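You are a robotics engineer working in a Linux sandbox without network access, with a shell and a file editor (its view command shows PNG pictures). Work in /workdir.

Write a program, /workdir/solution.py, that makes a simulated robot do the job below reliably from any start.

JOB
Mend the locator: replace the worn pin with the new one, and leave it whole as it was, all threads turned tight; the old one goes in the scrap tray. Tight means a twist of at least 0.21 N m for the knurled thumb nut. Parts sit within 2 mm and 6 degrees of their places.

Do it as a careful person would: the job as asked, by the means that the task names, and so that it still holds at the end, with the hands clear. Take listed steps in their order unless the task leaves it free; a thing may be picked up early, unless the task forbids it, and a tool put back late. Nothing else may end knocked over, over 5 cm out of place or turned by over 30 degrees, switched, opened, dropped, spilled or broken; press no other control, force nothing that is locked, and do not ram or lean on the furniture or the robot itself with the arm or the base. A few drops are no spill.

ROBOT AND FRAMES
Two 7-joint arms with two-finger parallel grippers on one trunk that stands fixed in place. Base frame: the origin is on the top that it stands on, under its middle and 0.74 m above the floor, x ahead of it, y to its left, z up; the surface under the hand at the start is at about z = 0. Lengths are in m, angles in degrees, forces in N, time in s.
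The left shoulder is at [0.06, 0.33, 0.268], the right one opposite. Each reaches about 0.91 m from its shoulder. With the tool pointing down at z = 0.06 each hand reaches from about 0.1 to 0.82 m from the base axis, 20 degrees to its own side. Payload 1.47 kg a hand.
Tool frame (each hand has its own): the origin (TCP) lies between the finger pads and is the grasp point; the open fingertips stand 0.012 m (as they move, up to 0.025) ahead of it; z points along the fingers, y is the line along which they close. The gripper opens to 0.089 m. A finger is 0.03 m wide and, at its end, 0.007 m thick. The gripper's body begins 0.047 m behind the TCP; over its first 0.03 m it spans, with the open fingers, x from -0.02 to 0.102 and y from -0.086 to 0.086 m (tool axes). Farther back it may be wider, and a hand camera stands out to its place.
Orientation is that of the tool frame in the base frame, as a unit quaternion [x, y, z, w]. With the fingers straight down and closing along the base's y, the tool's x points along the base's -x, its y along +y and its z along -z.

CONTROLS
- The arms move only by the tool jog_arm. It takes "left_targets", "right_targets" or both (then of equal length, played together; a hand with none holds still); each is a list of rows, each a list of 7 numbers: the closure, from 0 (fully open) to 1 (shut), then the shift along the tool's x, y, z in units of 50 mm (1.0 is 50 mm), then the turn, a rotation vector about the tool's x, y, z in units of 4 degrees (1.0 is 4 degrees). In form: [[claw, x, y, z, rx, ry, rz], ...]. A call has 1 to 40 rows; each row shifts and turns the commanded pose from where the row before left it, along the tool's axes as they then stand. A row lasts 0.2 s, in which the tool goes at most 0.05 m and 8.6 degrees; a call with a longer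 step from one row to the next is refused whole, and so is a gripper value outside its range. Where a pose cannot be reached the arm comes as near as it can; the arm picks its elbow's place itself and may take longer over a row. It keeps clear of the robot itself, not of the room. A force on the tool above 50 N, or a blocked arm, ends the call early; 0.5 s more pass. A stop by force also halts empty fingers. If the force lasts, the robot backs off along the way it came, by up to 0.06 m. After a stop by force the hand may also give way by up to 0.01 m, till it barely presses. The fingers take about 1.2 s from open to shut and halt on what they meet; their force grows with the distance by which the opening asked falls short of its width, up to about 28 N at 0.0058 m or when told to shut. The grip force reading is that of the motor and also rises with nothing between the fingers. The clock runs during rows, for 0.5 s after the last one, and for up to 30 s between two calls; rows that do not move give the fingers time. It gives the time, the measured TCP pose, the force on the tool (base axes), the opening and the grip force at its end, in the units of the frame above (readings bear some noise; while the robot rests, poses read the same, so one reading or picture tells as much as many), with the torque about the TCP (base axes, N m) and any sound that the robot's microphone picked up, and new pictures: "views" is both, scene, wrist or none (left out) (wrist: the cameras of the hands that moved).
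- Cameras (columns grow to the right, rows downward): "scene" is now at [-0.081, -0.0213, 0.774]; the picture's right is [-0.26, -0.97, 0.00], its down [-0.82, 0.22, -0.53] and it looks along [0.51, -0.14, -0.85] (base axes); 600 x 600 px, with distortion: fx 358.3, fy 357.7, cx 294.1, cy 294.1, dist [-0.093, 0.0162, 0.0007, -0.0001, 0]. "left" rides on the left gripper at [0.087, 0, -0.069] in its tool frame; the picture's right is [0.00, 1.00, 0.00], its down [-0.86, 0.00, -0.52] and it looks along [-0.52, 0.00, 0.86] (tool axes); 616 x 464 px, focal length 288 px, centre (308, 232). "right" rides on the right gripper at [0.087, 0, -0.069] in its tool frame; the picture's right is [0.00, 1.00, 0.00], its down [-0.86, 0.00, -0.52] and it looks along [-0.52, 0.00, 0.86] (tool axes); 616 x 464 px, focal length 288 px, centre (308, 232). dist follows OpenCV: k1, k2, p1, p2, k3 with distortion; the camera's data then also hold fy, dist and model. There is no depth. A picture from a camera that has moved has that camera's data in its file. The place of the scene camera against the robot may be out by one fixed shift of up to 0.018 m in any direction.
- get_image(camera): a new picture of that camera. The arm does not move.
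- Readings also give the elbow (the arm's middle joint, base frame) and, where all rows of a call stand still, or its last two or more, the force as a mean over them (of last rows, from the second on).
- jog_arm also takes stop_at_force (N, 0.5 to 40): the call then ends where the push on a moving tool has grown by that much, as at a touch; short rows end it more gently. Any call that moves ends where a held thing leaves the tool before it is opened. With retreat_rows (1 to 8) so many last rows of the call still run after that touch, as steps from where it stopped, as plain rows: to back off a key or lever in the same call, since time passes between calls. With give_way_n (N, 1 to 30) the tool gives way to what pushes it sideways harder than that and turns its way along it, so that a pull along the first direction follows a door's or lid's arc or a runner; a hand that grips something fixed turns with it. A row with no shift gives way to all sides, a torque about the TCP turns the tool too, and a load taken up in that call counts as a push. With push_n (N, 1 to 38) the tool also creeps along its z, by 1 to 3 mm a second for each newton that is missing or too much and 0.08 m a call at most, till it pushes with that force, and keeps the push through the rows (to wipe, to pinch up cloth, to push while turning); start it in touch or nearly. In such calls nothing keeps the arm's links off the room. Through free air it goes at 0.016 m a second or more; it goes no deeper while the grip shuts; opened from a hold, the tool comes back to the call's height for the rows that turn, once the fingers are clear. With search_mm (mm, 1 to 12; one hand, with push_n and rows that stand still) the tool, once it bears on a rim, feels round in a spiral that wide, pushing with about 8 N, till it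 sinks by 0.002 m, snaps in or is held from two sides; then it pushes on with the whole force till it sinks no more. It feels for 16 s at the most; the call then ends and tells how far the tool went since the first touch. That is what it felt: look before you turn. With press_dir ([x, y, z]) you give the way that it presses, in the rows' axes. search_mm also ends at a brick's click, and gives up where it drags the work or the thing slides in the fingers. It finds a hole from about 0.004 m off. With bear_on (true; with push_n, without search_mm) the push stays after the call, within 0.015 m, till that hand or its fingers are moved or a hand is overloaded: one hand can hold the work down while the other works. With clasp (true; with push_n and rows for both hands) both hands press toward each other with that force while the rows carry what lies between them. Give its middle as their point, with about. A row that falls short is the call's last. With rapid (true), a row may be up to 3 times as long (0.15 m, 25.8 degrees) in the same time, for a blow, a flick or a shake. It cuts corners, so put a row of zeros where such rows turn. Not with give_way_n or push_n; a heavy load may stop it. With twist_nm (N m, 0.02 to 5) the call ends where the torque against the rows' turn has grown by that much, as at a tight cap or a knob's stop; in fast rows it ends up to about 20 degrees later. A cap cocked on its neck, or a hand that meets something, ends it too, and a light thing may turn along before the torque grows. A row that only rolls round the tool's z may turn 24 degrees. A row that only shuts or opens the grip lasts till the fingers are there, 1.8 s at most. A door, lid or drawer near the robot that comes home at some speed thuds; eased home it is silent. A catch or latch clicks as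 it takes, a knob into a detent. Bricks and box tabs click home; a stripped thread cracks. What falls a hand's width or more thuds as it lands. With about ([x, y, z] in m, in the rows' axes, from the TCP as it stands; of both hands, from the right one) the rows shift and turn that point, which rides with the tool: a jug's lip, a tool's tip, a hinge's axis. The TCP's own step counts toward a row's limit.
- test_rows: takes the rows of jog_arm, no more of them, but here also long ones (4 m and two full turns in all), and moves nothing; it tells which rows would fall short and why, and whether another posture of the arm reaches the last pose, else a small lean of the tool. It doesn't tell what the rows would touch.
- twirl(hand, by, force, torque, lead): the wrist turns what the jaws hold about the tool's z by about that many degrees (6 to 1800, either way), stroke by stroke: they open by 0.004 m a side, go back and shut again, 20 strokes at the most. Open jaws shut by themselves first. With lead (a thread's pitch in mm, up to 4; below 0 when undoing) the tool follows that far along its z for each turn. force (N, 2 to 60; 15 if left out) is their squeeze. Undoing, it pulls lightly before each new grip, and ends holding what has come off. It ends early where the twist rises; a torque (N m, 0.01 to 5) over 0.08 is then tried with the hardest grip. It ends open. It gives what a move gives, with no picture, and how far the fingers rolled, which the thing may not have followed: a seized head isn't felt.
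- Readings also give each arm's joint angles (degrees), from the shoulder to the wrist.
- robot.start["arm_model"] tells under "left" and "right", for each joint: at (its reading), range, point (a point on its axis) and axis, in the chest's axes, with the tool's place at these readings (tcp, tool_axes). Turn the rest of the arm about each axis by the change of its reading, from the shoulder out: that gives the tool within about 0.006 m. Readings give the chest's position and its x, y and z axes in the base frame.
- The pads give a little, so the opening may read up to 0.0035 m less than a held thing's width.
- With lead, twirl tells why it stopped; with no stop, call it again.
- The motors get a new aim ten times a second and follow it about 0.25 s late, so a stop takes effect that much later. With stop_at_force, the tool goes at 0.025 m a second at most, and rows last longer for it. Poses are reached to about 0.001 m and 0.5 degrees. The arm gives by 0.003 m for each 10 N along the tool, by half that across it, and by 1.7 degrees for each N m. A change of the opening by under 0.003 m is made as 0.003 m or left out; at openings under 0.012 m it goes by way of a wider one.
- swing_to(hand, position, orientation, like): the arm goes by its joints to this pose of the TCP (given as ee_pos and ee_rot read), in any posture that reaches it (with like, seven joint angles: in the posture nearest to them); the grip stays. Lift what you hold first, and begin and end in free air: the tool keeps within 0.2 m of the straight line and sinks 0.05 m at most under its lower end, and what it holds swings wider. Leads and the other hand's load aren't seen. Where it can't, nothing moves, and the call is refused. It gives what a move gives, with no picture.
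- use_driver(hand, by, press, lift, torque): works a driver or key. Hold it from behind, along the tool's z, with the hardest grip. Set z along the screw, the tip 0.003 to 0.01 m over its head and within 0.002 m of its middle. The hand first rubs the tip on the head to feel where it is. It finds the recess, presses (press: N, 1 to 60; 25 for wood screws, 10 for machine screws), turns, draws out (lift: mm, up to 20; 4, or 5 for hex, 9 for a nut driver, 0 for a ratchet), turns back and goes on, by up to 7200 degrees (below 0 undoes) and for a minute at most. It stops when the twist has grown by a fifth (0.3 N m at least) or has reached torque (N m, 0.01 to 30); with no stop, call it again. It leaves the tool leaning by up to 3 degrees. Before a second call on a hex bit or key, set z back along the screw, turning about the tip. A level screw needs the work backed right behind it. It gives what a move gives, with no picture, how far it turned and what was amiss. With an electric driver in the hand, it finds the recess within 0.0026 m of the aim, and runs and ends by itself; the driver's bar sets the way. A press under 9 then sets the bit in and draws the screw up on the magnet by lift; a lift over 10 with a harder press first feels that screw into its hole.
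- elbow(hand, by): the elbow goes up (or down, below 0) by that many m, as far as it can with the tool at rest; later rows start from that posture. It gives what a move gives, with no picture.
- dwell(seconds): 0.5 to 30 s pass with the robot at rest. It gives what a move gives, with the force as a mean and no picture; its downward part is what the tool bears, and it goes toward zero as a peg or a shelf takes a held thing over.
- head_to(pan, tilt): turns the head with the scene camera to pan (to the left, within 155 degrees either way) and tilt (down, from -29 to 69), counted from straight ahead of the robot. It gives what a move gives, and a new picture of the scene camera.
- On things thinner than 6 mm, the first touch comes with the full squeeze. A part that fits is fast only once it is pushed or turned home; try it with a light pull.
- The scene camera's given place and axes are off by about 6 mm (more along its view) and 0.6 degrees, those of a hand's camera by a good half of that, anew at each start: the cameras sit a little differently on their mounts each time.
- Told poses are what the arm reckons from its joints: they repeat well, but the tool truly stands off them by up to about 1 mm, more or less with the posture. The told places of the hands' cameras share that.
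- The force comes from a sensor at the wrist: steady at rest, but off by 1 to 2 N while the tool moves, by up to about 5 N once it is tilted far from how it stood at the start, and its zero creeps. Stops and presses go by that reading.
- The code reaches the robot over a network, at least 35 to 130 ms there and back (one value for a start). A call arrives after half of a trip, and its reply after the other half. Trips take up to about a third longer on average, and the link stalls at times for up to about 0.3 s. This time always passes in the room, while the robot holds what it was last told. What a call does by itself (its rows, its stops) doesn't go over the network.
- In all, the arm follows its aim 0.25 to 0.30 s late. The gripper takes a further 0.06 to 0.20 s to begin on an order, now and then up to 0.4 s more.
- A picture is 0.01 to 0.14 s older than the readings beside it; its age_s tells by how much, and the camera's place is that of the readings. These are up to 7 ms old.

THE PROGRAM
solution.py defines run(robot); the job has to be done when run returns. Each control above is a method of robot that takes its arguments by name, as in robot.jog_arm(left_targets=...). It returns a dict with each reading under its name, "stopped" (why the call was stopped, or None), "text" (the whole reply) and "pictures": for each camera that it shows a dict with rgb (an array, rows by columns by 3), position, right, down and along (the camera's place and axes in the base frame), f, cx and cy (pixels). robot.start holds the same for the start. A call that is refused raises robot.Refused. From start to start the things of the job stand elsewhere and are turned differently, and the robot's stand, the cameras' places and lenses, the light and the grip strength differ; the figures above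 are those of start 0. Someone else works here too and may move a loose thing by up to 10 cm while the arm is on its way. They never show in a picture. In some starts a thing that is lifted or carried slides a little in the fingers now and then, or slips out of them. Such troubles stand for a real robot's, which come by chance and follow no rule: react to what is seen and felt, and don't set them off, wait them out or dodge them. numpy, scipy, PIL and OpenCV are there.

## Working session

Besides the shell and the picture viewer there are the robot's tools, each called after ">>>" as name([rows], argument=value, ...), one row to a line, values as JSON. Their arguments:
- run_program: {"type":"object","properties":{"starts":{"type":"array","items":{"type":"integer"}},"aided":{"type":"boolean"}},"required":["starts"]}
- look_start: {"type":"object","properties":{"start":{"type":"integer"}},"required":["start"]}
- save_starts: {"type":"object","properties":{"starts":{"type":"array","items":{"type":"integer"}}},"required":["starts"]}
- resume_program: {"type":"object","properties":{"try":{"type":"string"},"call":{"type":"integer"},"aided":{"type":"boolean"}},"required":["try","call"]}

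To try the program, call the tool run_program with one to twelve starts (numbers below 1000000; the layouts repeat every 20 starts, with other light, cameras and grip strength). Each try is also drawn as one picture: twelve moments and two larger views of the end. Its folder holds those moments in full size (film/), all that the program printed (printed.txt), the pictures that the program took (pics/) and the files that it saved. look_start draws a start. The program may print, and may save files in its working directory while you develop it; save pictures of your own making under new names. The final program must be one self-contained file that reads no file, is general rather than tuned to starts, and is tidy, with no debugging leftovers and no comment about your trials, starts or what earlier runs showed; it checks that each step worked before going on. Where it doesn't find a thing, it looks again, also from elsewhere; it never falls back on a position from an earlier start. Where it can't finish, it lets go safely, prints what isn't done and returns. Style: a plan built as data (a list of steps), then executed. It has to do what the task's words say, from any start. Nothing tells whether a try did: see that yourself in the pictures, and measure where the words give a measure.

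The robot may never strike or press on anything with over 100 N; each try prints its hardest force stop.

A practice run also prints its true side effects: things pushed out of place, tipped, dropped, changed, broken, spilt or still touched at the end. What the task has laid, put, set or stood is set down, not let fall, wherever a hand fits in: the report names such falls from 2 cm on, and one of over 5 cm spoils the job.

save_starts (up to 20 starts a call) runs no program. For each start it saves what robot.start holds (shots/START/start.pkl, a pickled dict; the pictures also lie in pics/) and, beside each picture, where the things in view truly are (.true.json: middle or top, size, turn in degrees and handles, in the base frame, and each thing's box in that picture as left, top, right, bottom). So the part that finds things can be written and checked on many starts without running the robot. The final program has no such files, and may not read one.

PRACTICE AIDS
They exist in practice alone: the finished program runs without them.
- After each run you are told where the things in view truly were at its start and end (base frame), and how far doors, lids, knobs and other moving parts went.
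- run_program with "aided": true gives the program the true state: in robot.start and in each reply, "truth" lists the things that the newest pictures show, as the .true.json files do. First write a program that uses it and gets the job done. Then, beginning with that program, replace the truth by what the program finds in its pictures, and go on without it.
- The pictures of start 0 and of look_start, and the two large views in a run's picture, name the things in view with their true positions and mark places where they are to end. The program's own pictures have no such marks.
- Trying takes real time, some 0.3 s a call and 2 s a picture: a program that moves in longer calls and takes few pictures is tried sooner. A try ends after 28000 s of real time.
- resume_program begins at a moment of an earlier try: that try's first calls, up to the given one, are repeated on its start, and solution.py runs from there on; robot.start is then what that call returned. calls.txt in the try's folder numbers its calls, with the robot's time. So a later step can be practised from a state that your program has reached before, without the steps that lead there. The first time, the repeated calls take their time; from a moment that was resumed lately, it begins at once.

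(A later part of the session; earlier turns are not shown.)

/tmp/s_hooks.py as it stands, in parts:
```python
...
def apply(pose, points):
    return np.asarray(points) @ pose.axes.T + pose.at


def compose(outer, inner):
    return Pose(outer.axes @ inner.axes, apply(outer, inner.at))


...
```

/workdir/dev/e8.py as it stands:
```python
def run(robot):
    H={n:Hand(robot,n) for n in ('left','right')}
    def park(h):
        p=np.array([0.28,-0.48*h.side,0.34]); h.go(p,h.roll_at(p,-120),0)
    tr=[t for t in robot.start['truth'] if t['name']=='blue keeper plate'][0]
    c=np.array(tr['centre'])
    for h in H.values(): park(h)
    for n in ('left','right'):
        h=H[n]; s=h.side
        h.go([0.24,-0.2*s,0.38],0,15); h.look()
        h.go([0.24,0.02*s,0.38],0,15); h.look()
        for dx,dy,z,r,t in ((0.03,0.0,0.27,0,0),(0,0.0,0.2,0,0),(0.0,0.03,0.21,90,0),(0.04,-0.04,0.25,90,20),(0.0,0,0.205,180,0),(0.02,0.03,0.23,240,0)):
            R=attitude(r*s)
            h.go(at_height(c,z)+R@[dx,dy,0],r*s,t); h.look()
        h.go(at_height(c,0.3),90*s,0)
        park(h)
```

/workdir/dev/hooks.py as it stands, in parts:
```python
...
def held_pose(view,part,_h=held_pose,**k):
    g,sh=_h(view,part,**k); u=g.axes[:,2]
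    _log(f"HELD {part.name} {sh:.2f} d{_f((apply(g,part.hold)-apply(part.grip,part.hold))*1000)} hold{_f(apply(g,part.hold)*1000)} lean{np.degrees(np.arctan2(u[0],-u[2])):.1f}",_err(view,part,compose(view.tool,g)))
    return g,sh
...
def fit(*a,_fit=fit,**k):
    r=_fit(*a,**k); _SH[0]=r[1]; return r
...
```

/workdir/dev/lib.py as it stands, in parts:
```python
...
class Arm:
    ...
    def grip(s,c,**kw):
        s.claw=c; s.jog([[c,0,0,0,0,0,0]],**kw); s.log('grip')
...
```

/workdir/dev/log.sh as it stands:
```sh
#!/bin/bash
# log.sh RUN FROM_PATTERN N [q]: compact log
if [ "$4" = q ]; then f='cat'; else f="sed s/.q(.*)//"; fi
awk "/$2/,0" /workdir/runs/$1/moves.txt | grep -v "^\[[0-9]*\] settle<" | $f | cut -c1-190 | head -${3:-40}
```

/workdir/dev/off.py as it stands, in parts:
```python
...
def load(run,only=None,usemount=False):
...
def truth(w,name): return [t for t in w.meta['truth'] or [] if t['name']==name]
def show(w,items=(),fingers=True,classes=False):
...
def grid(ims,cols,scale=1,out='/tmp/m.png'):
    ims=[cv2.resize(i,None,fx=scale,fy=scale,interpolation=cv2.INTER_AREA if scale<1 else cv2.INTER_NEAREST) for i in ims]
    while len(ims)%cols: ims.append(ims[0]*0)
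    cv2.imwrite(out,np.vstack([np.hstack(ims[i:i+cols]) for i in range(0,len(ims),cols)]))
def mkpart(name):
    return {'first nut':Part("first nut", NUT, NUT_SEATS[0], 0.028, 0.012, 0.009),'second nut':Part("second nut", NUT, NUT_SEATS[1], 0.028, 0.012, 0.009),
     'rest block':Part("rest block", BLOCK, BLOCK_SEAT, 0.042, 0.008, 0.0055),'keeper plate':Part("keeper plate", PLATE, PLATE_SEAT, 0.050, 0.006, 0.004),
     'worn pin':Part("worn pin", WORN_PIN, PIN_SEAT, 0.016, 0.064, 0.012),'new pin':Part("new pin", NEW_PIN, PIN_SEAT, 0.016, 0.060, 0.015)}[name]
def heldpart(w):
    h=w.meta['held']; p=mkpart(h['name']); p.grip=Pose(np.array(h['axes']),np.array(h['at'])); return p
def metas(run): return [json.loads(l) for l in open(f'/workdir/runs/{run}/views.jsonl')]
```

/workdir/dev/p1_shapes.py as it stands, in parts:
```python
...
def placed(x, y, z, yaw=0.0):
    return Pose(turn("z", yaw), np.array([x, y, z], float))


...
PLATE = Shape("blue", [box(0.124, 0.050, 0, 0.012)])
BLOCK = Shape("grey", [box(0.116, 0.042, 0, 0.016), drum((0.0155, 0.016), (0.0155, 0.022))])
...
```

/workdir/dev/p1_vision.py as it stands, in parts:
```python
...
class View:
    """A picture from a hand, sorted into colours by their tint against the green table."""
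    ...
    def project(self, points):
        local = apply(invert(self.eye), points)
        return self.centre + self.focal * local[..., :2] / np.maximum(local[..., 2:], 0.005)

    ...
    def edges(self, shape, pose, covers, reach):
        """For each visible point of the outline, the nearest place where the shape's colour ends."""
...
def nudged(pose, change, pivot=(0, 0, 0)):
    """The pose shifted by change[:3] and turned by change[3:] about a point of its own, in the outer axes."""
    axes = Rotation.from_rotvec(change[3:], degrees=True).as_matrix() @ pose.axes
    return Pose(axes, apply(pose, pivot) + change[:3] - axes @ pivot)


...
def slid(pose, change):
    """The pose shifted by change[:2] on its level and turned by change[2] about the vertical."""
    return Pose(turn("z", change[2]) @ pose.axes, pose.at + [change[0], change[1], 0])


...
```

```bash
cd /workdir; cat > /tmp/t3.py <<'E'
exec(open('/workdir/dev/off.py').read())
V=load('016_start104',[74,75,76],True); ims=[]
for n in (74,75,76):
    v=V[n]; t=truth(v,'black rest block')[0]; p=placed(*t['centre'][:2],t['centre'][2]-.011,t['yaw'])
    a=show(v,[(BLOCK,p)]); b=show(v,[(BLOCK,p)],classes=True)
    g=(np.clip(v.rgb[...,::-1]*2.2,0,255)).astype(np.uint8)
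    ims+= [np.ascontiguousarray(x[40:464,150:470]) for x in (a,g,b)]
grid(ims,3,1.25)
E
python /tmp/t3.py
```

```text
(no output)
```

View /tmp/m.png

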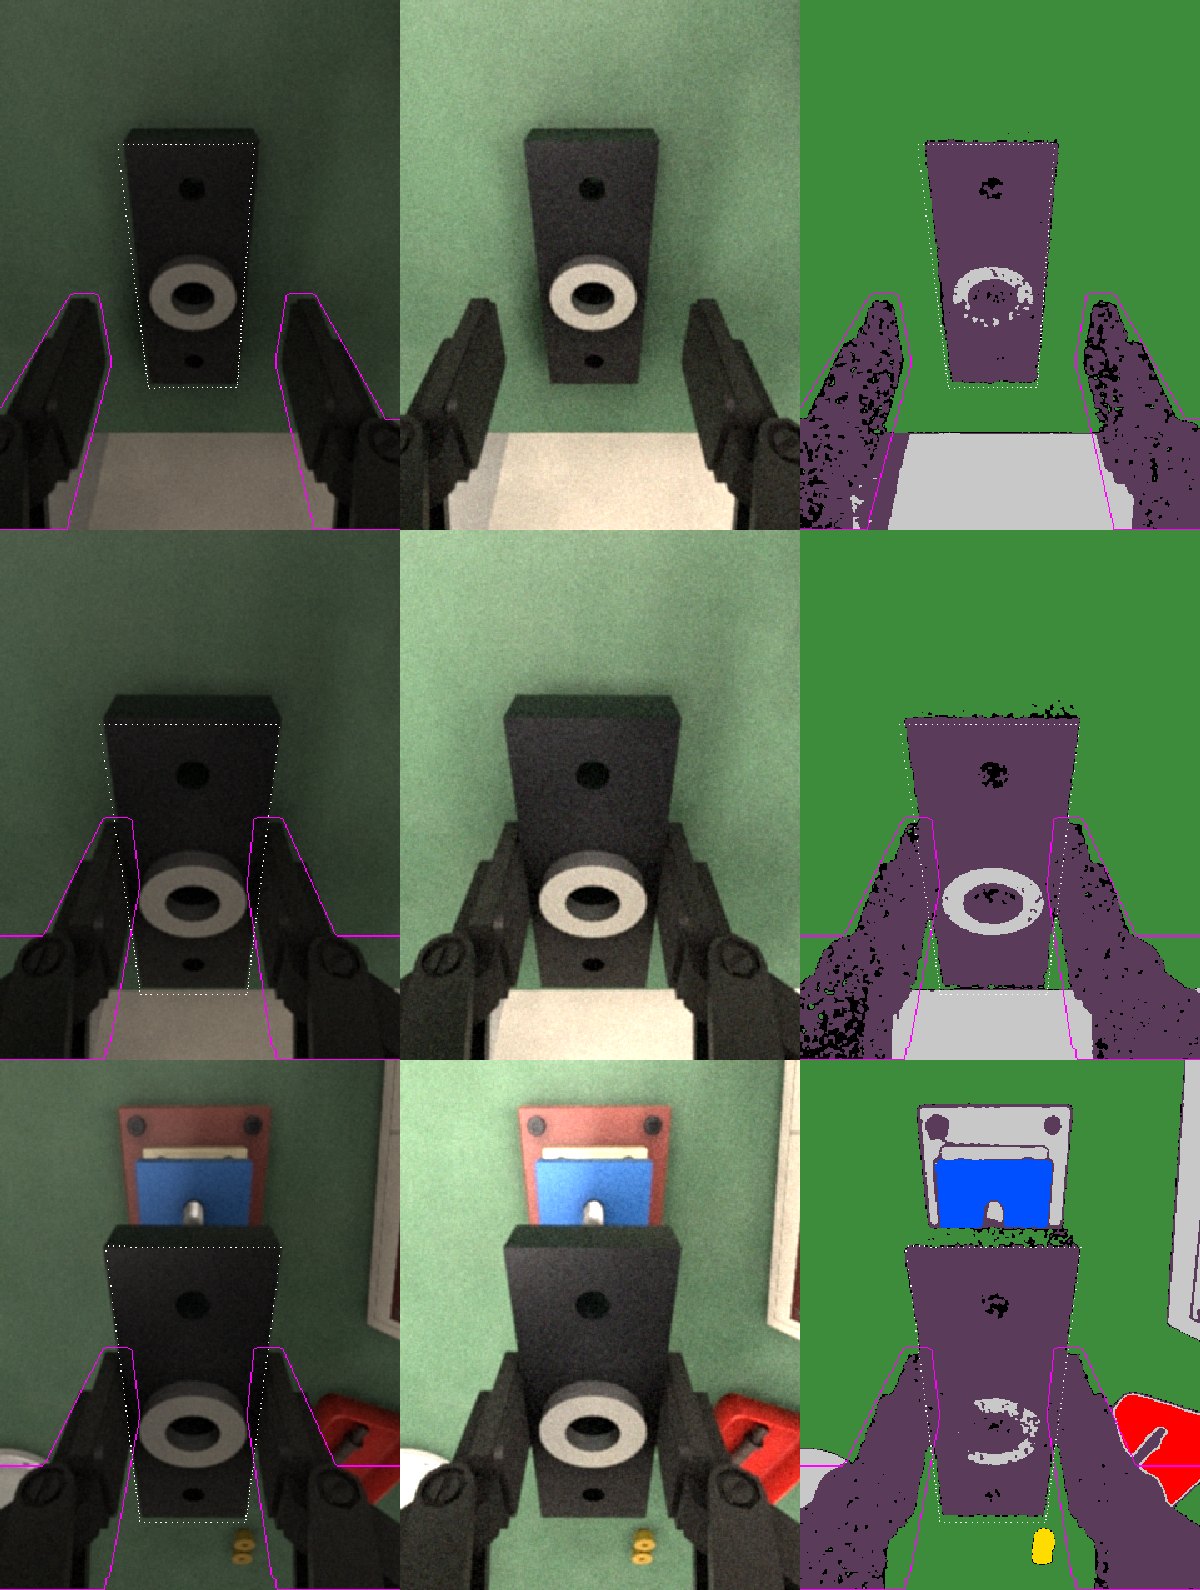

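```bash
cd /workdir; cat > /tmp/t3.py <<'E'
exec(open('/workdir/dev/off.py').read())
V=load('016_start104',[74,75,76],True); ims=[]
v=V[74]; t=truth(v,'black rest block')[0]; p=placed(*t['centre'][:2],0,t['yaw'])
c,sh=fit(lambda c:[(v,BLOCK,slid(p,c),[])],[.005,.005,5],(12,6,3,2)); q=slid(p,c); print(c,sh,q.at)
def rep_(v,q):
    e=v.edges(BLOCK,q,[],8); miss=np.sum(e.normals*(v.project(apply(q,e.points))-e.found),1)
    for name,sel in (('up',e.normals[:,1]<-.9),('down',e.normals[:,1]>.9),('left',e.normals[:,0]<-.9),('right',e.normals[:,0]>.9)):
        print(name,sel.sum(),np.median(miss[sel]).round(2) if sel.any() else None,e.weights[sel].mean().round(2) if sel.any() else None,end=' | ')
    print(e.tried)
rep_(v,q); ims.append(show(v,[(BLOCK,q)],classes=True))
for n in (75,76):
    v=V[n]; part=heldpart(v); print('grip',part.grip.at*1000); rep_(v,compose(v.tool,part.grip)); g,sh=held_pose(v,part); rep_(v,compose(v.tool,g)); print(sh,g.at*1000)
    ims.append(show(v,[(BLOCK,compose(v.tool,g))],classes=True))
grid([np.ascontiguousarray(x[40:464,150:470]) for x in ims],3,1.25)
E
python /tmp/t3.py; dev/log.sh 016_start104 "VIEW 74" 12
```

```text
[ 0.    0.   -0.71] 0.6933333333333334 [ 0.27 -0.57  0.  ]
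up 27 4.58 0.34 | down 18 -0.06 0.94 | left 50 0.66 0.76 | right 50 0.5 0.88 | 150
grip [ 0.23 -0.   26.2 ]
up 31 5.26 0.32 | down 18 0.01 1.0 | left 25 1.53 1.0 | right 25 0.73 0.95 | 103
up 31 4.57 0.31 | down 18 -0.07 1.0 | left 25 1.5 1.0 | right 25 0.8 0.95 | 103
0.47572815533980584 [ 0.25 -0.   26.1 ]
grip [ 0.01 -0.   27.34]
up 30 8.58 0.57 | down 18 1.49 1.0 | left 26 0.9 1.0 | right 25 -0.89 0.98 | 105
up 19 7.63 0.71 | down 18 -0.15 1.0 | left 26 0.52 1.0 | right 25 -0.31 0.98 | 103
0.5339805825242718 [-0.02 -0.   28.02]
[762] VIEW 74 approach<take<fetch
[762] CONFIRM rest block True ov0.83 sh0.72 d(-0.1 1.0 0.0) (269.2 -569.3 0.0) yaw89.3 up(-0.00 0.00 1.00) ERR(1.2 2.7 0.0) yaw-0.7 ttilt0
[767] feel<take<fetch r (269.2 -569.3 27.5) r90.5 t-0.2 F(0.0 0.6 0.3) T0.01 w61.5  
[771] open_to<take<fetch r (269.1 -569.6 26.2) r90.9 t0.1 F(-0.1 1.1 0.1) T-0.04 w42.0  
[772] feel<take<fetch r (269.1 -569.2 44.6) r91.0 t0.1 F(-0.1 0.6 -5.2) T0.02 w42.0  
[772] VIEW 75 check_grip<take<fetch
[772] HELD rest block 0.49 d(-0.0 0.0 1.1) hold(0.2 0.0 19.3) lean1.5 ERR(0.1 3.2 -1.7) yaw-0.0 ttilt0
[778] travel<put_on r (284.8 0.1 208.7) r90.4 t1.4 F(0.2 0.5 -5.4) T0.01 w42.0  
[778] VIEW 76 check_grip<put_on
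[778] HELD rest block 0.50 d(-0.0 0.0 0.6) hold(0.2 0.0 19.9) lean1.4 ERR(-0.2 2.8 -0.2) yaw0.5 ttilt1
[786] feel<slide_home<put_on r (284.8 0.1 169.8) r90.5 t1.3 F(-0.3 1.0 -3.9) T-0.01 w42.0:  
[787] feel<slide_home<put_on r (284.8 -0.6 169.9) r90.5 t1.4 F(-0.3 1.8 -4.4) T0.01 w42.0: t 
```

```bash
cd /workdir; cat > /tmp/t4.py <<'E'
exec(open('/workdir/dev/off.py').read())
import collections
_e=View.edges
def edges(s,*a):
    e=_e(s,*a); return e._replace(weights=np.maximum(e.weights,WMIN))
View.edges=edges
def sides(v,sh,q):
    e=v.edges(sh,q,[],6); miss=np.sum(e.normals*(v.project(apply(q,e.points))-e.found),1)
    return [np.median(miss[sel]) if sel.any() else np.nan for sel in (e.normals[:,1]<-.9,e.normals[:,1]>.9,e.normals[:,0]<-.9,e.normals[:,0]>.9)]
WMIN=.8
for name,tn,SH,H in (('rest block','black rest block',BLOCK,.011),('keeper plate','blue keeper plate',PLATE,.006)):
  for run in ['014_start1','016_start100','016_start101','016_start102','016_start103','016_start104','016_start105']:
    ms=metas(run)
    key=name.split()[1]
    tab=[m['n'] for m in ms if m['mount'][0] and not m['held'] and any(key in t['name'] and t['centre'][2]<0.012 and not t.get('tilt') and np.hypot(t['centre'][0]-m['at'][0],t['centre'][1]-m['at'][1])<.03 for t in m['truth'] or [])][:2]
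    held=[m['n'] for m in ms if m['held'] and m['held']['name']==name][:4]
    V=load(run,tab+held,True)
    for n in sorted(tab+held):
        v=V[n]; t=[t for t in v.meta['truth'] if key in t['name']][0]
        if n in tab:
            p=placed(t['centre'][0]+.002,t['centre'][1]-.002,0,t['yaw']+2)
            f=lambda c:nudged(slid(p,c),[0,0,c[3],0,0,0])
            c,sh=fit(lambda c:[(v,SH,f(c),[])],[.005,.005,5,.0015],(12,6,3,2)); q=f(c)
            d=(apply(q,[0,0,H])-t['centre'])@v.tool.axes*1000
            print(key,run,n,'tab ',d,'z %.1f'%(c[3]*1000),'sh %.2f'%sh,np.array(sides(v,SH,q)))
        else:
            part=heldpart(v); g0=part.grip
            f=lambda c:nudged(g0,[c[0],0,c[1],0,c[2],0],part.hold)
            c,sh=fit(lambda c:[(v,SH,compose(v.tool,f(c)),[])],[.002,.003,1.5],(10,6,3,2)); q=compose(v.tool,f(c))
            d=(apply(q,[0,0,H])-t['centre'])@v.tool.axes*1000
            print(key,run,n,'held',d,'sh %.2f'%sh,np.array(sides(v,SH,q)),'hold',apply(f(c),part.hold)*1000,'lean %.2f'%np.degrees(np.arcsin(f(c).axes[0,2])))
E
python /tmp/t4.py
```

```text
block 014_start1 27 held [-0.22 -0.33 -0.27] sh 0.96 [ 0.04 -0.06 -0.04  0.5 ] hold [-0.18  0.   18.63] lean 0.11
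block 014_start1 28 held [ 0.48  0.09 -0.26] sh 0.96 [ 0.13 -0.06 -0.07  0.23] hold [-0.16  0.   18.54] lean 0.06
block 014_start1 29 tab  [ 0.65 -0.12  0.36] z -0.4 sh 0.96 [ 0.04  0.14 -0.06 -0.03]
block 016_start100 27 held [-0.67  0.07  0.46] sh 0.96 [-0.03 -0.09  0.37 -0.66] hold [-0.5   0.   19.46] lean 0.26
block 016_start100 28 held [-0.63  0.07  0.32] sh 0.95 [-0.2  -0.    0.31 -0.67] hold [-0.32  0.   19.42] lean 0.32
block 016_start100 29 tab  [-0.53  0.1  -0.02] z 0.0 sh 0.97 [-0.01  0.04 -0.05 -0.04]
block 016_start100 48 tab  [-0.42 -0.24  0.03] z -0.0 sh 0.98 [ 0.    0.06 -0.02 -0.03]
block 016_start100 49 held [-0.07  0.3   0.78] sh 0.88 [ 0.05 -0.07  0.24 -1.  ] hold [ 0.3   0.   19.08] lean 0.07
block 016_start100 50 held [-0.16  0.29  0.81] sh 0.88 [ 0.02 -0.05  0.19 -1.07] hold [ 0.24  0.   19.21] lean 0.09
block 016_start101 27 held [-0.27  0.35 -0.63] sh 0.99 [-0.    0.5   0.23 -0.24] hold [-0.32  0.   18.77] lean 0.01
block 016_start101 28 held [-0.5   0.38  0.05] sh 0.97 [-0.04  0.03  0.58 -0.07] hold [ 0.01  0.   20.85] lean -0.13
block 016_start101 29 tab  [-0.03  0.42 -0.33] z 0.3 sh 0.98 [-0.03 -0.   -0.03 -0.02]
block 016_start101 46 tab  [-0.26  0.08 -0.06] z 0.1 sh 0.98 [ 0.09  0.2  -0.1  -0.11]
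block 016_start101 47 held [-0.61 -0.21  0.41] sh 0.87 [ 0.01  0.    0.15 -0.54] hold [-0.67  0.   19.21] lean 0.19
block 016_start101 48 held [-0.04 -0.53 -0.5 ] sh 0.92 [ 0.   -0.13  0.16 -0.43] hold [-0.66  0.   19.3 ] lean 0.22
block 016_start102 27 held [-0.04 -0.24  0.02] sh 0.98 [-0.01 -0.06  0.24 -0.08] hold [ 0.29  0.   18.12] lean -0.22
block 016_start102 28 held [ 0.08 -0.22 -0.37] sh 0.93 [-0.03 -0.08  0.15 -0.1 ] hold [ 0.34  0.   18.03] lean -0.37
block 016_start102 29 tab  [ 0.48  0.18 -0.56] z 0.6 sh 0.96 [-0.11  0.   -0.09 -0.06]
block 016_start103 27 held [ 0.26  0.09 -0.4 ] sh 1.00 [-0.02 -0.07  0.17 -0.1 ] hold [ 0.24  0.   19.1 ] lean -0.02
block 016_start103 28 tab  [ 1.99  0.01 -0.47] z 0.5 sh 0.86 [nan nan nan nan]
block 016_start103 29 tab  [0.19 0.46 0.08] z -0.1 sh 0.94 [nan nan nan nan]
block 016_start104 27 held [-0.2  -0.22 -0.02] sh 0.82 [-0.1  -0.08  0.42 -0.32] hold [-0.96  0.   18.98] lean 0.28
block 016_start104 28 held [0.3  0.83 1.38] sh 0.80 [ 0.4  -0.12  0.32 -0.31] hold [-0.82  0.   18.89] lean 0.30
block 016_start104 29 tab  [0.55 1.27 0.84] z -0.8 sh 0.91 [-0.03  0.1   0.12  0.08]
block 016_start104 74 tab  [0.78 1.19 1.33] z -1.3 sh 0.87 [0.27 0.5  0.02 0.15]
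block 016_start104 75 held [1.62 0.08 0.96] sh 0.76 [-0.07  0.5   0.94  0.5 ] hold [-1.21  0.   18.55] lean -0.49
block 016_start104 76 held [ 0.19 -0.19  0.8 ] sh 0.82 [ 0.13 -0.02  0.15 -1.35] hold [-2.36  0.   20.44] lean 0.57
block 016_start105 27 held [ 0.01 -0.23 -0.03] sh 0.92 [-0.02 -0.01 -0.86  0.27] hold [-0.17  0.   19.27] lean 0.08
block 016_start105 28 held [0.87 0.55 0.04] sh 0.95 [ 0.02 -0.02 -0.85  0.25] hold [-0.12  0.   19.15] lean 0.04
block 016_start105 29 tab  [ 0.32 -0.43 -0.35] z 0.3 sh 0.96 [ 0.04  0.02 -0.08 -0.06]
block 016_start105 46 tab  [ 0.5  -0.28 -0.22] z 0.2 sh 0.98 [-0.02  0.02 -0.07 -0.02]
block 016_start105 47 held [0.99 0.46 0.12] sh 0.97 [-0.05 -0.07 -0.37  0.3 ] hold [-0.16  0.   19.02] lean 0.19
block 016_start105 48 held [-0.   -0.03 -0.67] sh 0.97 [ 0.   -0.08 -0.47  0.5 ] hold [-0.25  0.   19.23] lean 0.32
plate 014_start1 30 held [-0.25  0.01 -0.37] sh 1.00 [-0.03 -0.13 -0.03  0.39] hold [ 0.02  0.   18.93] lean -0.04
plate 014_start1 31 held [-0.41 -0.34 -0.22] sh 1.00 [-0.14 -0.08 -0.02  0.27] hold [ 0.12  0.   18.68] lean 0.05
plate 014_start1 32 tab  [ 0.02 -0.03 -0.16] z 0.2 sh 1.00 [ 0.01  0.16 -0.14 -0.15]
plate 016_start100 30 held [-0.66 -0.09  0.42] sh 0.98 [ 0.01 -0.07  0.39 -0.68] hold [-0.7   0.   20.02] lean 0.23
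plate 016_start100 31 held [-0.72 -0.06  0.15] sh 1.00 [-0.07 -0.05  0.53 -0.77] hold [-0.59  0.   19.85] lean 0.23
plate 016_start100 32 tab  [-0.13 -0.01  0.14] z -0.1 sh 1.00 [-0.02  0.07 -0.04 -0.02]
plate 016_start100 42 tab  [-0.05  0.13  0.1 ] z -0.1 sh 1.00 [ 0.07  0.1  -0.08 -0.06]
plate 016_start100 43 held [-0.83  0.31  0.82] sh 0.98 [-0.03 -0.04  0.43 -0.86] hold [-0.4   0.   19.42] lean 0.44
plate 016_start100 44 held [ 0.09 -0.41  0.71] sh 0.96 [-0.02 -0.07  0.43 -0.86] hold [-0.6   0.   19.61] lean 0.50
plate 016_start101 30 held [-0.41  0.82  0.07] sh 0.88 [ 0.   -0.1   0.05 -0.35] hold [-0.79  0.   19.27] lean 0.09
plate 016_start101 31 held [-0.36  0.27  0.04] sh 0.87 [-0.14 -0.1   0.07 -0.39] hold [-0.72  0.   19.05] lean 0.18
plate 016_start101 32 tab  [-0.11  0.33 -0.22] z 0.2 sh 1.00 [ 0.04  0.05 -0.06 -0.08]
plate 016_start101 42 tab  [-0.16  0.32  0.03] z -0.0 sh 0.99 [-0.03  0.16 -0.1  -0.1 ]
plate 016_start101 43 held [-0.51  0.47  1.08] sh 0.86 [-0.    0.05 -0.08 -0.9 ] hold [-0.46  0.   18.98] lean 0.63
plate 016_start101 44 held [0.39 0.52 0.36] sh 0.87 [-0.07 -0.05  0.01 -0.56] hold [-0.43  0.   18.96] lean 0.39
plate 016_start102 30 held [ 0.25 -0.29 -0.43] sh 0.99 [-0.02 -0.07  0.23 -0.17] hold [-0.52  0.   19.57] lean 0.18
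plate 016_start102 31 held [-0.44 -0.2  -0.41] sh 0.99 [-0.03  0.01  0.35 -0.11] hold [-0.47  0.   19.39] lean 0.18
plate 016_start102 32 tab  [-0.51  0.75 -0.51] z 0.5 sh 0.99 [-0.07 -0.14 -0.02  0.05]
plate 016_start103 94 held [ 0.43  0.2  -0.13] sh 0.99 [-0.   -0.04  0.19 -0.33] hold [ 0.78  0.   18.87] lean 0.20
plate 016_start103 95 held [-0.74  0.04  0.44] sh 0.98 [ 0.02 -0.04  0.01 -0.5 ] hold [ 0.82  0.   18.94] lean 0.17
plate 016_start103 96 tab  [0.1  0.76 0.04] z -0.0 sh 0.87 [-0.07 -2.25  0.07  0.05]
plate 016_start104 30 held [-0.08 -0.73  0.71] sh 0.84 [ 0.08 -0.07  0.13 -1.32] hold [-0.51  0.   19.81] lean 0.35
plate 016_start104 31 held [-0.24  1.15 -0.07] sh 0.87 [-0.02 -0.07  0.12 -1.74] hold [-0.3   0.   19.63] lean 0.31
plate 016_start104 32 tab  [ 0.46  0.71 -0.7 ] z 0.7 sh 0.99 [-0.03  0.19 -0.18 -0.17]
plate 016_start104 42 tab  [ 0.65  0.95 -0.36] z 0.4 sh 1.00 [ 0.08  0.23 -0.15 -0.16]
plate 016_start104 43 held [0.2  0.58 0.79] sh 0.86 [-0.11 -0.05  0.06 -2.05] hold [-0.31  0.   19.19] lean 0.38
plate 016_start104 44 held [0.72 0.32 0.47] sh 0.85 [ 0.03 -0.02 -0.   -1.43] hold [-0.46  0.   19.36] lean 0.48
plate 016_start105 30 held [ 0.24 -1.09  0.07] sh 0.99 [-0.01 -0.02 -0.34  0.44] hold [ 0.27  0.   18.47] lean -0.05
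plate 016_start105 31 held [ 0.36 -0.   -0.14] sh 1.00 [-0.09 -0.04 -0.26  0.18] hold [ 0.29  0.   18.46] lean 0.00
plate 016_start105 32 tab  [ 0.26 -1.18 -0.1 ] z 0.1 sh 0.99 [-0.04 -0.04 -0.04 -0.02]
plate 016_start105 42 tab  [ 1.16 -1.05 -0.25] z 0.2 sh 1.00 [-0.04  0.01 -0.06 -0.02]
plate 016_start105 43 held [ 1.07 -0.62  0.31] sh 1.00 [-0.05 -0.13 -0.56  0.21] hold [-0.44  0.   19.4 ] lean 0.31
plate 016_start105 44 held [ 0.21 -1.01 -0.61] sh 0.99 [-0.03 -0.06 -0.65  0.26] hold [-0.55  0.   19.48] lean 0.26
```

```bash
cd /workdir; for r in 100 101 102 103 104 105; do echo "--- $r"; dev/log.sh 016_start$r "===== lay the worn" 22 q | grep -v "VIEW\|HELD" | awk '/===== fit/{exit} {print}' | cut -c1-170 | head -16; done
```

```text
--- 100
[375] ===== lay the worn pin in the scrap tray calls 222
[377] open_to<approach<take r (198.0 132.9 50.2) r135.0 t0.0 F(0.2 0.5 -0.2) T0.00 w35.5 q(43 22 30 125 -18 37 41)  
[380] travel<approach<take r (281.6 -40.9 215.6) r75.2 t-44.9 F(1.3 1.3 -0.1) T-0.18 w35.5 q(34 11 38 112 -29 100 -25)  
[386] feel<take<fetch r (282.2 -40.7 152.0) r74.8 t-44.9 F(1.0 1.2 -0.1) T-0.16 w35.5 q(34 17 37 116 -32 92 -20)  
[388] open_to<take<fetch r (282.2 -40.5 152.4) r74.7 t-44.9 F(1.1 1.1 0.3) T-0.17 w15.2 q(34 17 37 116 -32 92 -20)  
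[390] feel<take<fetch r (282.6 -40.9 196.1) r74.8 t-45.3 F(0.9 1.1 -1.3) T-0.16 w15.2 q(34 13 38 113 -30 98 -24)  
[396] travel<scrap r (398.3 -352.6 73.5) r125.9 t45.3 F(-0.4 -1.1 -0.6) T0.01 w15.2 q(40 -12 -65 160 68 36 -140)  
[399] feel<lower<scrap r (398.6 -351.8 32.1) r125.9 t45.4 F(-0.6 -0.9 1.1) T0.00 w15.2 q(43 13 -67 156 88 56 -155) stopped in row 12 (right hand):  
[400] open_to<let_go<lower r (398.5 -351.8 32.0) r125.9 t45.4 F(-0.4 -0.9 0.6) T0.00 w31.4 q(43 13 -67 156 88 56 -155)  
[401] let_go<lower<scrap r (398.7 -351.9 74.2) r126.0 t45.0 F(-0.5 -0.8 0.5) T-0.01 w31.4 q(42 -14 -67 160 66 34 -138)  
[404] travel<check_scrap<scrap r (408.9 -335.5 160.2) r110.8 t-0.2 F(0.3 0.5 -0.1) T0.00 w31.4 q(12 -19 -12 147 -6 51 -66)  
[404] TRAY True (408.6 -336.1 -0.0) yaw53.8 up(0.00 0.00 1.00)
--- 101
[405] ===== lay the worn pin in the scrap tray calls 226
[407] open_to<approach<take r (296.3 -116.5 51.3) r44.8 t-0.5 F(-0.3 0.0 -0.8) T0.01 w35.6 q(20 -8 23 160 5 28 -97)  
[411] travel<approach<take r (331.9 58.0 215.0) r60.1 t-44.8 F(-0.7 -0.1 -0.6) T0.08 w35.6 q(38 30 43 92 -46 105 -32)  
[416] feel<take<fetch r (330.5 57.8 152.8) r60.2 t-44.8 F(-0.9 -0.1 -0.9) T0.10 w35.6 q(38 34 42 96 -48 99 -27)  
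[419] open_to<take<fetch r (330.6 57.8 152.0) r60.2 t-45.3 F(-0.8 -0.7 -0.2) T0.08 w15.1 q(39 35 41 96 -48 100 -27)  
[422] feel<take<fetch r (330.6 58.3 195.1) r60.0 t-45.3 F(-0.7 -0.3 -2.0) T0.10 w15.1 q(38 32 44 93 -47 104 -30)  
[428] travel<scrap r (442.8 -262.4 74.3) r74.4 t44.5 F(-0.4 0.0 -2.0) T-0.02 w15.1 q(-14 15 4 131 44 64 -146)  
[431] feel<lower<scrap r (443.0 -262.4 32.0) r74.4 t44.5 F(0.1 0.1 -0.3) T0.00 w15.1 q(-14 22 4 130 45 60 -150) stopped in row 13 (right hand):  
[433] open_to<let_go<lower r (442.9 -262.4 32.0) r74.4 t44.5 F(-0.1 -0.1 -0.6) T0.00 w31.6 q(-14 22 4 130 45 60 -150)  
[434] let_go<lower<scrap r (443.1 -262.8 76.7) r74.3 t44.4 F(-0.1 0.0 -0.8) T0.00 w31.6 q(-14 15 4 131 43 64 -146)  
[437] travel<check_scrap<scrap r (437.0 -242.0 159.9) r96.8 t0.1 F(-0.4 -0.3 -0.9) T0.01 w31.6 q(-6 -11 19 140 5 50 -74)  
[437] TRAY True (433.4 -243.5 -0.0) yaw106.1 up(0.00 0.00 1.00)
--- 102
[392] ===== lay the worn pin in the scrap tray calls 223
[392] CANNOT right (0.285 0.159 0.152 90.000 -45.000) can_get_to<approach<take
[392] CANNOT right (0.287 0.159 0.152 105.000 -45.000) can_get_to<approach<take
[392] CANNOT right (0.290 0.158 0.152 120.000 -45.000) can_get_to<approach<take
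[392] CANNOT right (0.292 0.157 0.152 135.000 -45.000) can_get_to<approach<take
[394] open_to<approach<take r (377.5 3.0 50.3) r89.8 t0.0 F(-0.1 -0.1 0.4) T0.00 w35.6 q(16 18 30 130 -15 35 -33)  
[398] travel<approach<take r (292.1 152.5 214.4) r150.1 t-44.9 F(-0.1 1.1 0.7) T0.13 w35.6 q(48 66 29 24 1 130 40)  
[408] feel<take<fetch r (293.6 154.5 152.8) r150.0 t-44.8 F(-0.1 0.8 0.6) T0.11 w35.6 q(44 62 28 44 0 116 37)  
[410] open_to<take<fetch r (293.8 154.5 152.7) r150.1 t-45.2 F(-0.4 0.5 1.1) T0.11 w15.6 q(44 63 28 42 0 117 37)  
[413] feel<take<fetch r (293.1 154.8 196.1) r150.1 t-45.2 F(-0.2 0.4 -0.7) T0.07 w15.6 q(47 65 28 29 1 127 39)  
[413] TROUBLE the worn pin is not seen properly in the fingers
[414] feel<recover r (293.2 154.7 196.0) r150.1 t-45.2 F(-0.3 0.4 -0.6) T0.08 w15.6 q(47 65 28 29 1 127 39)  
[414] CANNOT right (0.331 -0.151 0.028 30.280 44.864) can_get_to<landing<scrap
[414] TROUBLE there is no place to leave the worn pin
[414] feel<recover r (293.3 154.8 196.0) r150.1 t-45.2 F(-0.2 0.5 -0.7) T0.08 w15.6 q(47 65 28 29 1 127 39)  
[414] CANNOT right (0.331 -0.151 0.028 30.280 44.864) can_get_to<landing<scrap
--- 103
[888] ===== lay the worn pin in the scrap tray calls 443
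[888] CANNOT right (0.238 0.159 0.152 105.000 -45.000) can_get_to<approach<take
[888] CANNOT right (0.240 0.158 0.152 120.000 -45.000) can_get_to<approach<take
[890] open_to<approach<take r (351.2 -469.7 49.0) r90.2 t0.6 F(0.3 -0.7 0.3) T0.00 w35.7 q(43 -17 -74 157 -31 32 -93)  
[896] travel<approach<take r (244.2 155.5 218.0) r135.2 t-44.8 F(-0.2 1.5 0.9) T0.13 w35.7 q(62 62 0 26 16 133 24)  
[903] feel<take<fetch r (243.2 157.7 153.1) r135.2 t-45.0 F(-0.1 1.6 1.3) T0.14 w35.7 q(58 58 11 45 8 119 24)  
[906] open_to<take<fetch r (242.0 157.5 152.8) r134.7 t-45.1 F(-0.1 1.4 1.1) T0.13 w15.7 q(58 58 11 45 7 119 23)  
[908] feel<take<fetch r (242.1 157.7 195.7) r134.7 t-45.1 F(-0.2 1.4 -0.7) T0.14 w15.7 q(59 60 12 35 8 128 25)  
[908] TROUBLE there is no place to leave the worn pin
[909] feel<recover r (242.3 157.6 195.8) r134.7 t-45.1 F(-0.1 1.3 -0.3) T0.11 w15.7 q(59 60 12 35 8 128 25)  
[909] TROUBLE there is no place to leave the worn pin
[910] feel<recover r (242.3 157.6 195.8) r134.7 t-45.1 F(-0.2 1.4 -0.3) T0.12 w15.7 q(59 60 12 35 8 128 25)  
[910] TROUBLE there is no place to leave the worn pin
[911] feel<recover r (242.3 157.6 195.8) r134.7 t-45.1 F(-0.1 1.4 -0.4) T0.12 w15.7 q(59 60 12 35 8 128 25)  
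[911] TROUBLE there is no place to leave the worn pin
[912] feel<recover r (242.3 157.6 195.8) r134.7 t-45.1 F(-0.1 1.3 -0.4) T0.12 w15.7 q(59 60 12 35 8 128 25)  
--- 104
[415] ===== lay the worn pin in the scrap tray calls 235
[417] open_to<approach<take r (482.5 -492.8 51.1) r90.3 t-0.5 F(-0.9 0.0 0.1) T0.00 w35.7 q(-5 15 -16 132 6 34 -115)  
[421] travel<approach<take r (278.9 8.8 214.2) r60.1 t-45.1 F(-1.5 1.9 -0.1) T0.03 w35.7 q(44 14 35 109 -35 97 -32)  
[426] feel<take<fetch r (279.7 8.8 152.3) r59.6 t-45.1 F(-1.4 1.7 0.4) T0.03 w35.7 q(44 20 34 112 -38 91 -27)  
[429] open_to<take<fetch r (279.6 8.8 152.2) r59.7 t-44.9 F(-1.6 1.6 0.5) T0.03 w15.3 q(44 20 34 112 -38 91 -27)  
[431] feel<take<fetch r (280.0 8.7 195.2) r59.7 t-44.9 F(-1.5 1.7 -1.2) T0.03 w15.3 q(44 16 35 110 -36 95 -31)  
[437] travel<scrap r (437.8 -283.3 71.6) r111.4 t44.7 F(-0.4 -0.9 -0.8) T0.02 w15.3 q(19 3 -30 150 73 48 -142)  
[440] feel<lower<scrap r (438.1 -283.1 33.8) r111.4 t44.9 F(-0.7 -1.2 0.8) T-0.02 w15.3 q(18 12 -29 148 82 50 -151) stopped in row 12 (right hand):  
[441] open_to<let_go<lower r (437.5 -282.7 33.8) r111.4 t44.9 F(-0.4 -0.7 0.3) T0.01 w31.5 q(18 12 -29 148 82 50 -151)  
[443] let_go<lower<scrap r (437.1 -282.7 74.3) r111.3 t45.0 F(-0.5 -0.5 0.2) T0.00 w31.5 q(18 3 -30 150 73 48 -142)  
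[445] travel<check_scrap<scrap r (445.3 -262.8 160.4) r100.2 t0.1 F(-0.7 0.6 -0.1) T0.00 w31.5 q(18 -10 -8 139 -2 50 -69)  
[445] TRAY True (446.0 -264.6 -0.0) yaw68.1 up(0.00 0.00 1.00)
--- 105
[394] ===== lay the worn pin in the scrap tray calls 234
[396] open_to<approach<take r (257.8 -77.3 49.4) r89.9 t-0.2 F(0.5 0.0 -0.1) T0.01 w35.5 q(21 -8 33 159 9 28 -44)  
[400] travel<approach<take r (331.3 109.2 215.6) r75.0 t-44.8 F(0.0 0.1 0.3) T0.00 w35.5 q(52 47 33 61 -43 120 -26)  
[405] feel<take<fetch r (331.1 108.7 152.8) r74.9 t-44.8 F(0.0 0.4 1.1) T-0.02 w35.5 q(51 49 33 68 -42 112 -22)  
[407] open_to<take<fetch r (331.4 108.6 152.7) r74.9 t-44.8 F(1.1 0.6 1.2) T-0.02 w15.2 q(51 49 33 68 -42 112 -22)  
[409] feel<take<fetch r (331.0 108.3 196.0) r74.8 t-44.8 F(0.1 0.0 -0.2) T-0.02 w15.2 q(52 47 33 64 -42 117 -25)  
[415] travel<scrap r (518.6 -167.0 85.0) r112.6 t45.4 F(-0.4 -1.4 -1.5) T0.03 w15.2 q(-7 12 17 137 83 34 -132)  
[419] feel<lower<scrap r (519.3 -166.2 33.2) r112.6 t45.4 F(0.3 -1.3 0.0) T0.04 w15.2 q(-7 21 17 134 91 32 -143) stopped in row 16 (right hand):  
[420] open_to<let_go<lower r (519.1 -166.3 33.1) r112.6 t45.4 F(-0.4 -1.8 -0.3) T0.06 w31.5 q(-7 21 17 134 91 32 -143)  
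[422] let_go<lower<scrap r (518.5 -166.6 77.9) r112.6 t45.4 F(-0.4 -1.7 -0.8) T0.05 w31.5 q(-7 13 17 136 84 34 -134)  
[425] travel<check_scrap<scrap r (526.9 -146.4 254.9) r88.5 t-0.3 F(0.5 -0.5 0.0) T0.01 w31.5 q(6 6 17 106 -2 69 -68)  
[425] TRAY True (525.7 -142.9 -0.0) yaw67.1 up(0.00 0.00 1.00)
```

```bash
cd /workdir; python - <<'E'
import pickle,numpy as np
s=pickle.load(open('shots/0/start.pkl','rb')) if __import__('os').path.exists('shots/0/start.pkl') else None
import glob; print(glob.glob('shots/*')[:3])
s=s or pickle.load(open(glob.glob('shots/*/start.pkl')[0],'rb'))
for k,v in s['arm_model']['right'].items(): print(k,np.round(v,3).tolist())
print(s.keys())
E
grep -n "test_rows" -r runs/016_start102/calls.txt | tail -5; ls runs/016_start102 | grep -v "^v\|chart\|state"
```

```text
['shots/3', 'shots/8', 'shots/5']
at [66.97, -35.4, -25.61, 112.05, -14.74, 100.24, -137.03]
range [[-175.0, 175.0], [-116.0, 118.0], [-175.0, 175.0], [-3.0, 181.0], [-175.0, 175.0], [-95.0, 178.0], [-175.0, 175.0]]
point [[0.06, -0.33, 0.0], [0.06, -0.33, 0.0], [-0.006, -0.486, 0.239], [0.03, -0.46, 0.266], [0.28, -0.254, 0.401], [0.28, -0.254, 0.401], [0.336, -0.202, 0.304]]
axis [[0.0, 0.0, 1.0], [-0.92, 0.391, 0.0], [-0.227, -0.533, 0.815], [-0.692, 0.677, 0.25], [0.72, 0.67, 0.178], [-0.681, 0.732, 0.0], [0.0, 0.0, -1.0]]
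414:414 438.1 s test_rows
415:415 438.1 s test_rows
416:416 438.2 s test_rows
417:417 438.3 s test_rows
418:418 438.4 s test_rows
calls.txt
film
film.png
moves.txt
pics
printed.txt
solution.pyTraceback (most recent call last):
  File "<stdin>", line 5, in <module>
    return _wrapfunc(a, 'round', decimals=decimals, out=out)
    return _wrapit(obj, method, *args, **kwds)
    result = getattr(arr, method)(*args, **kwds)
numpy._core._exceptions._UFuncOutputCastingError: Cannot cast ufunc 'multiply' output from dtype('float64') to dtype('bool') with casting rule 'same_kind'
```

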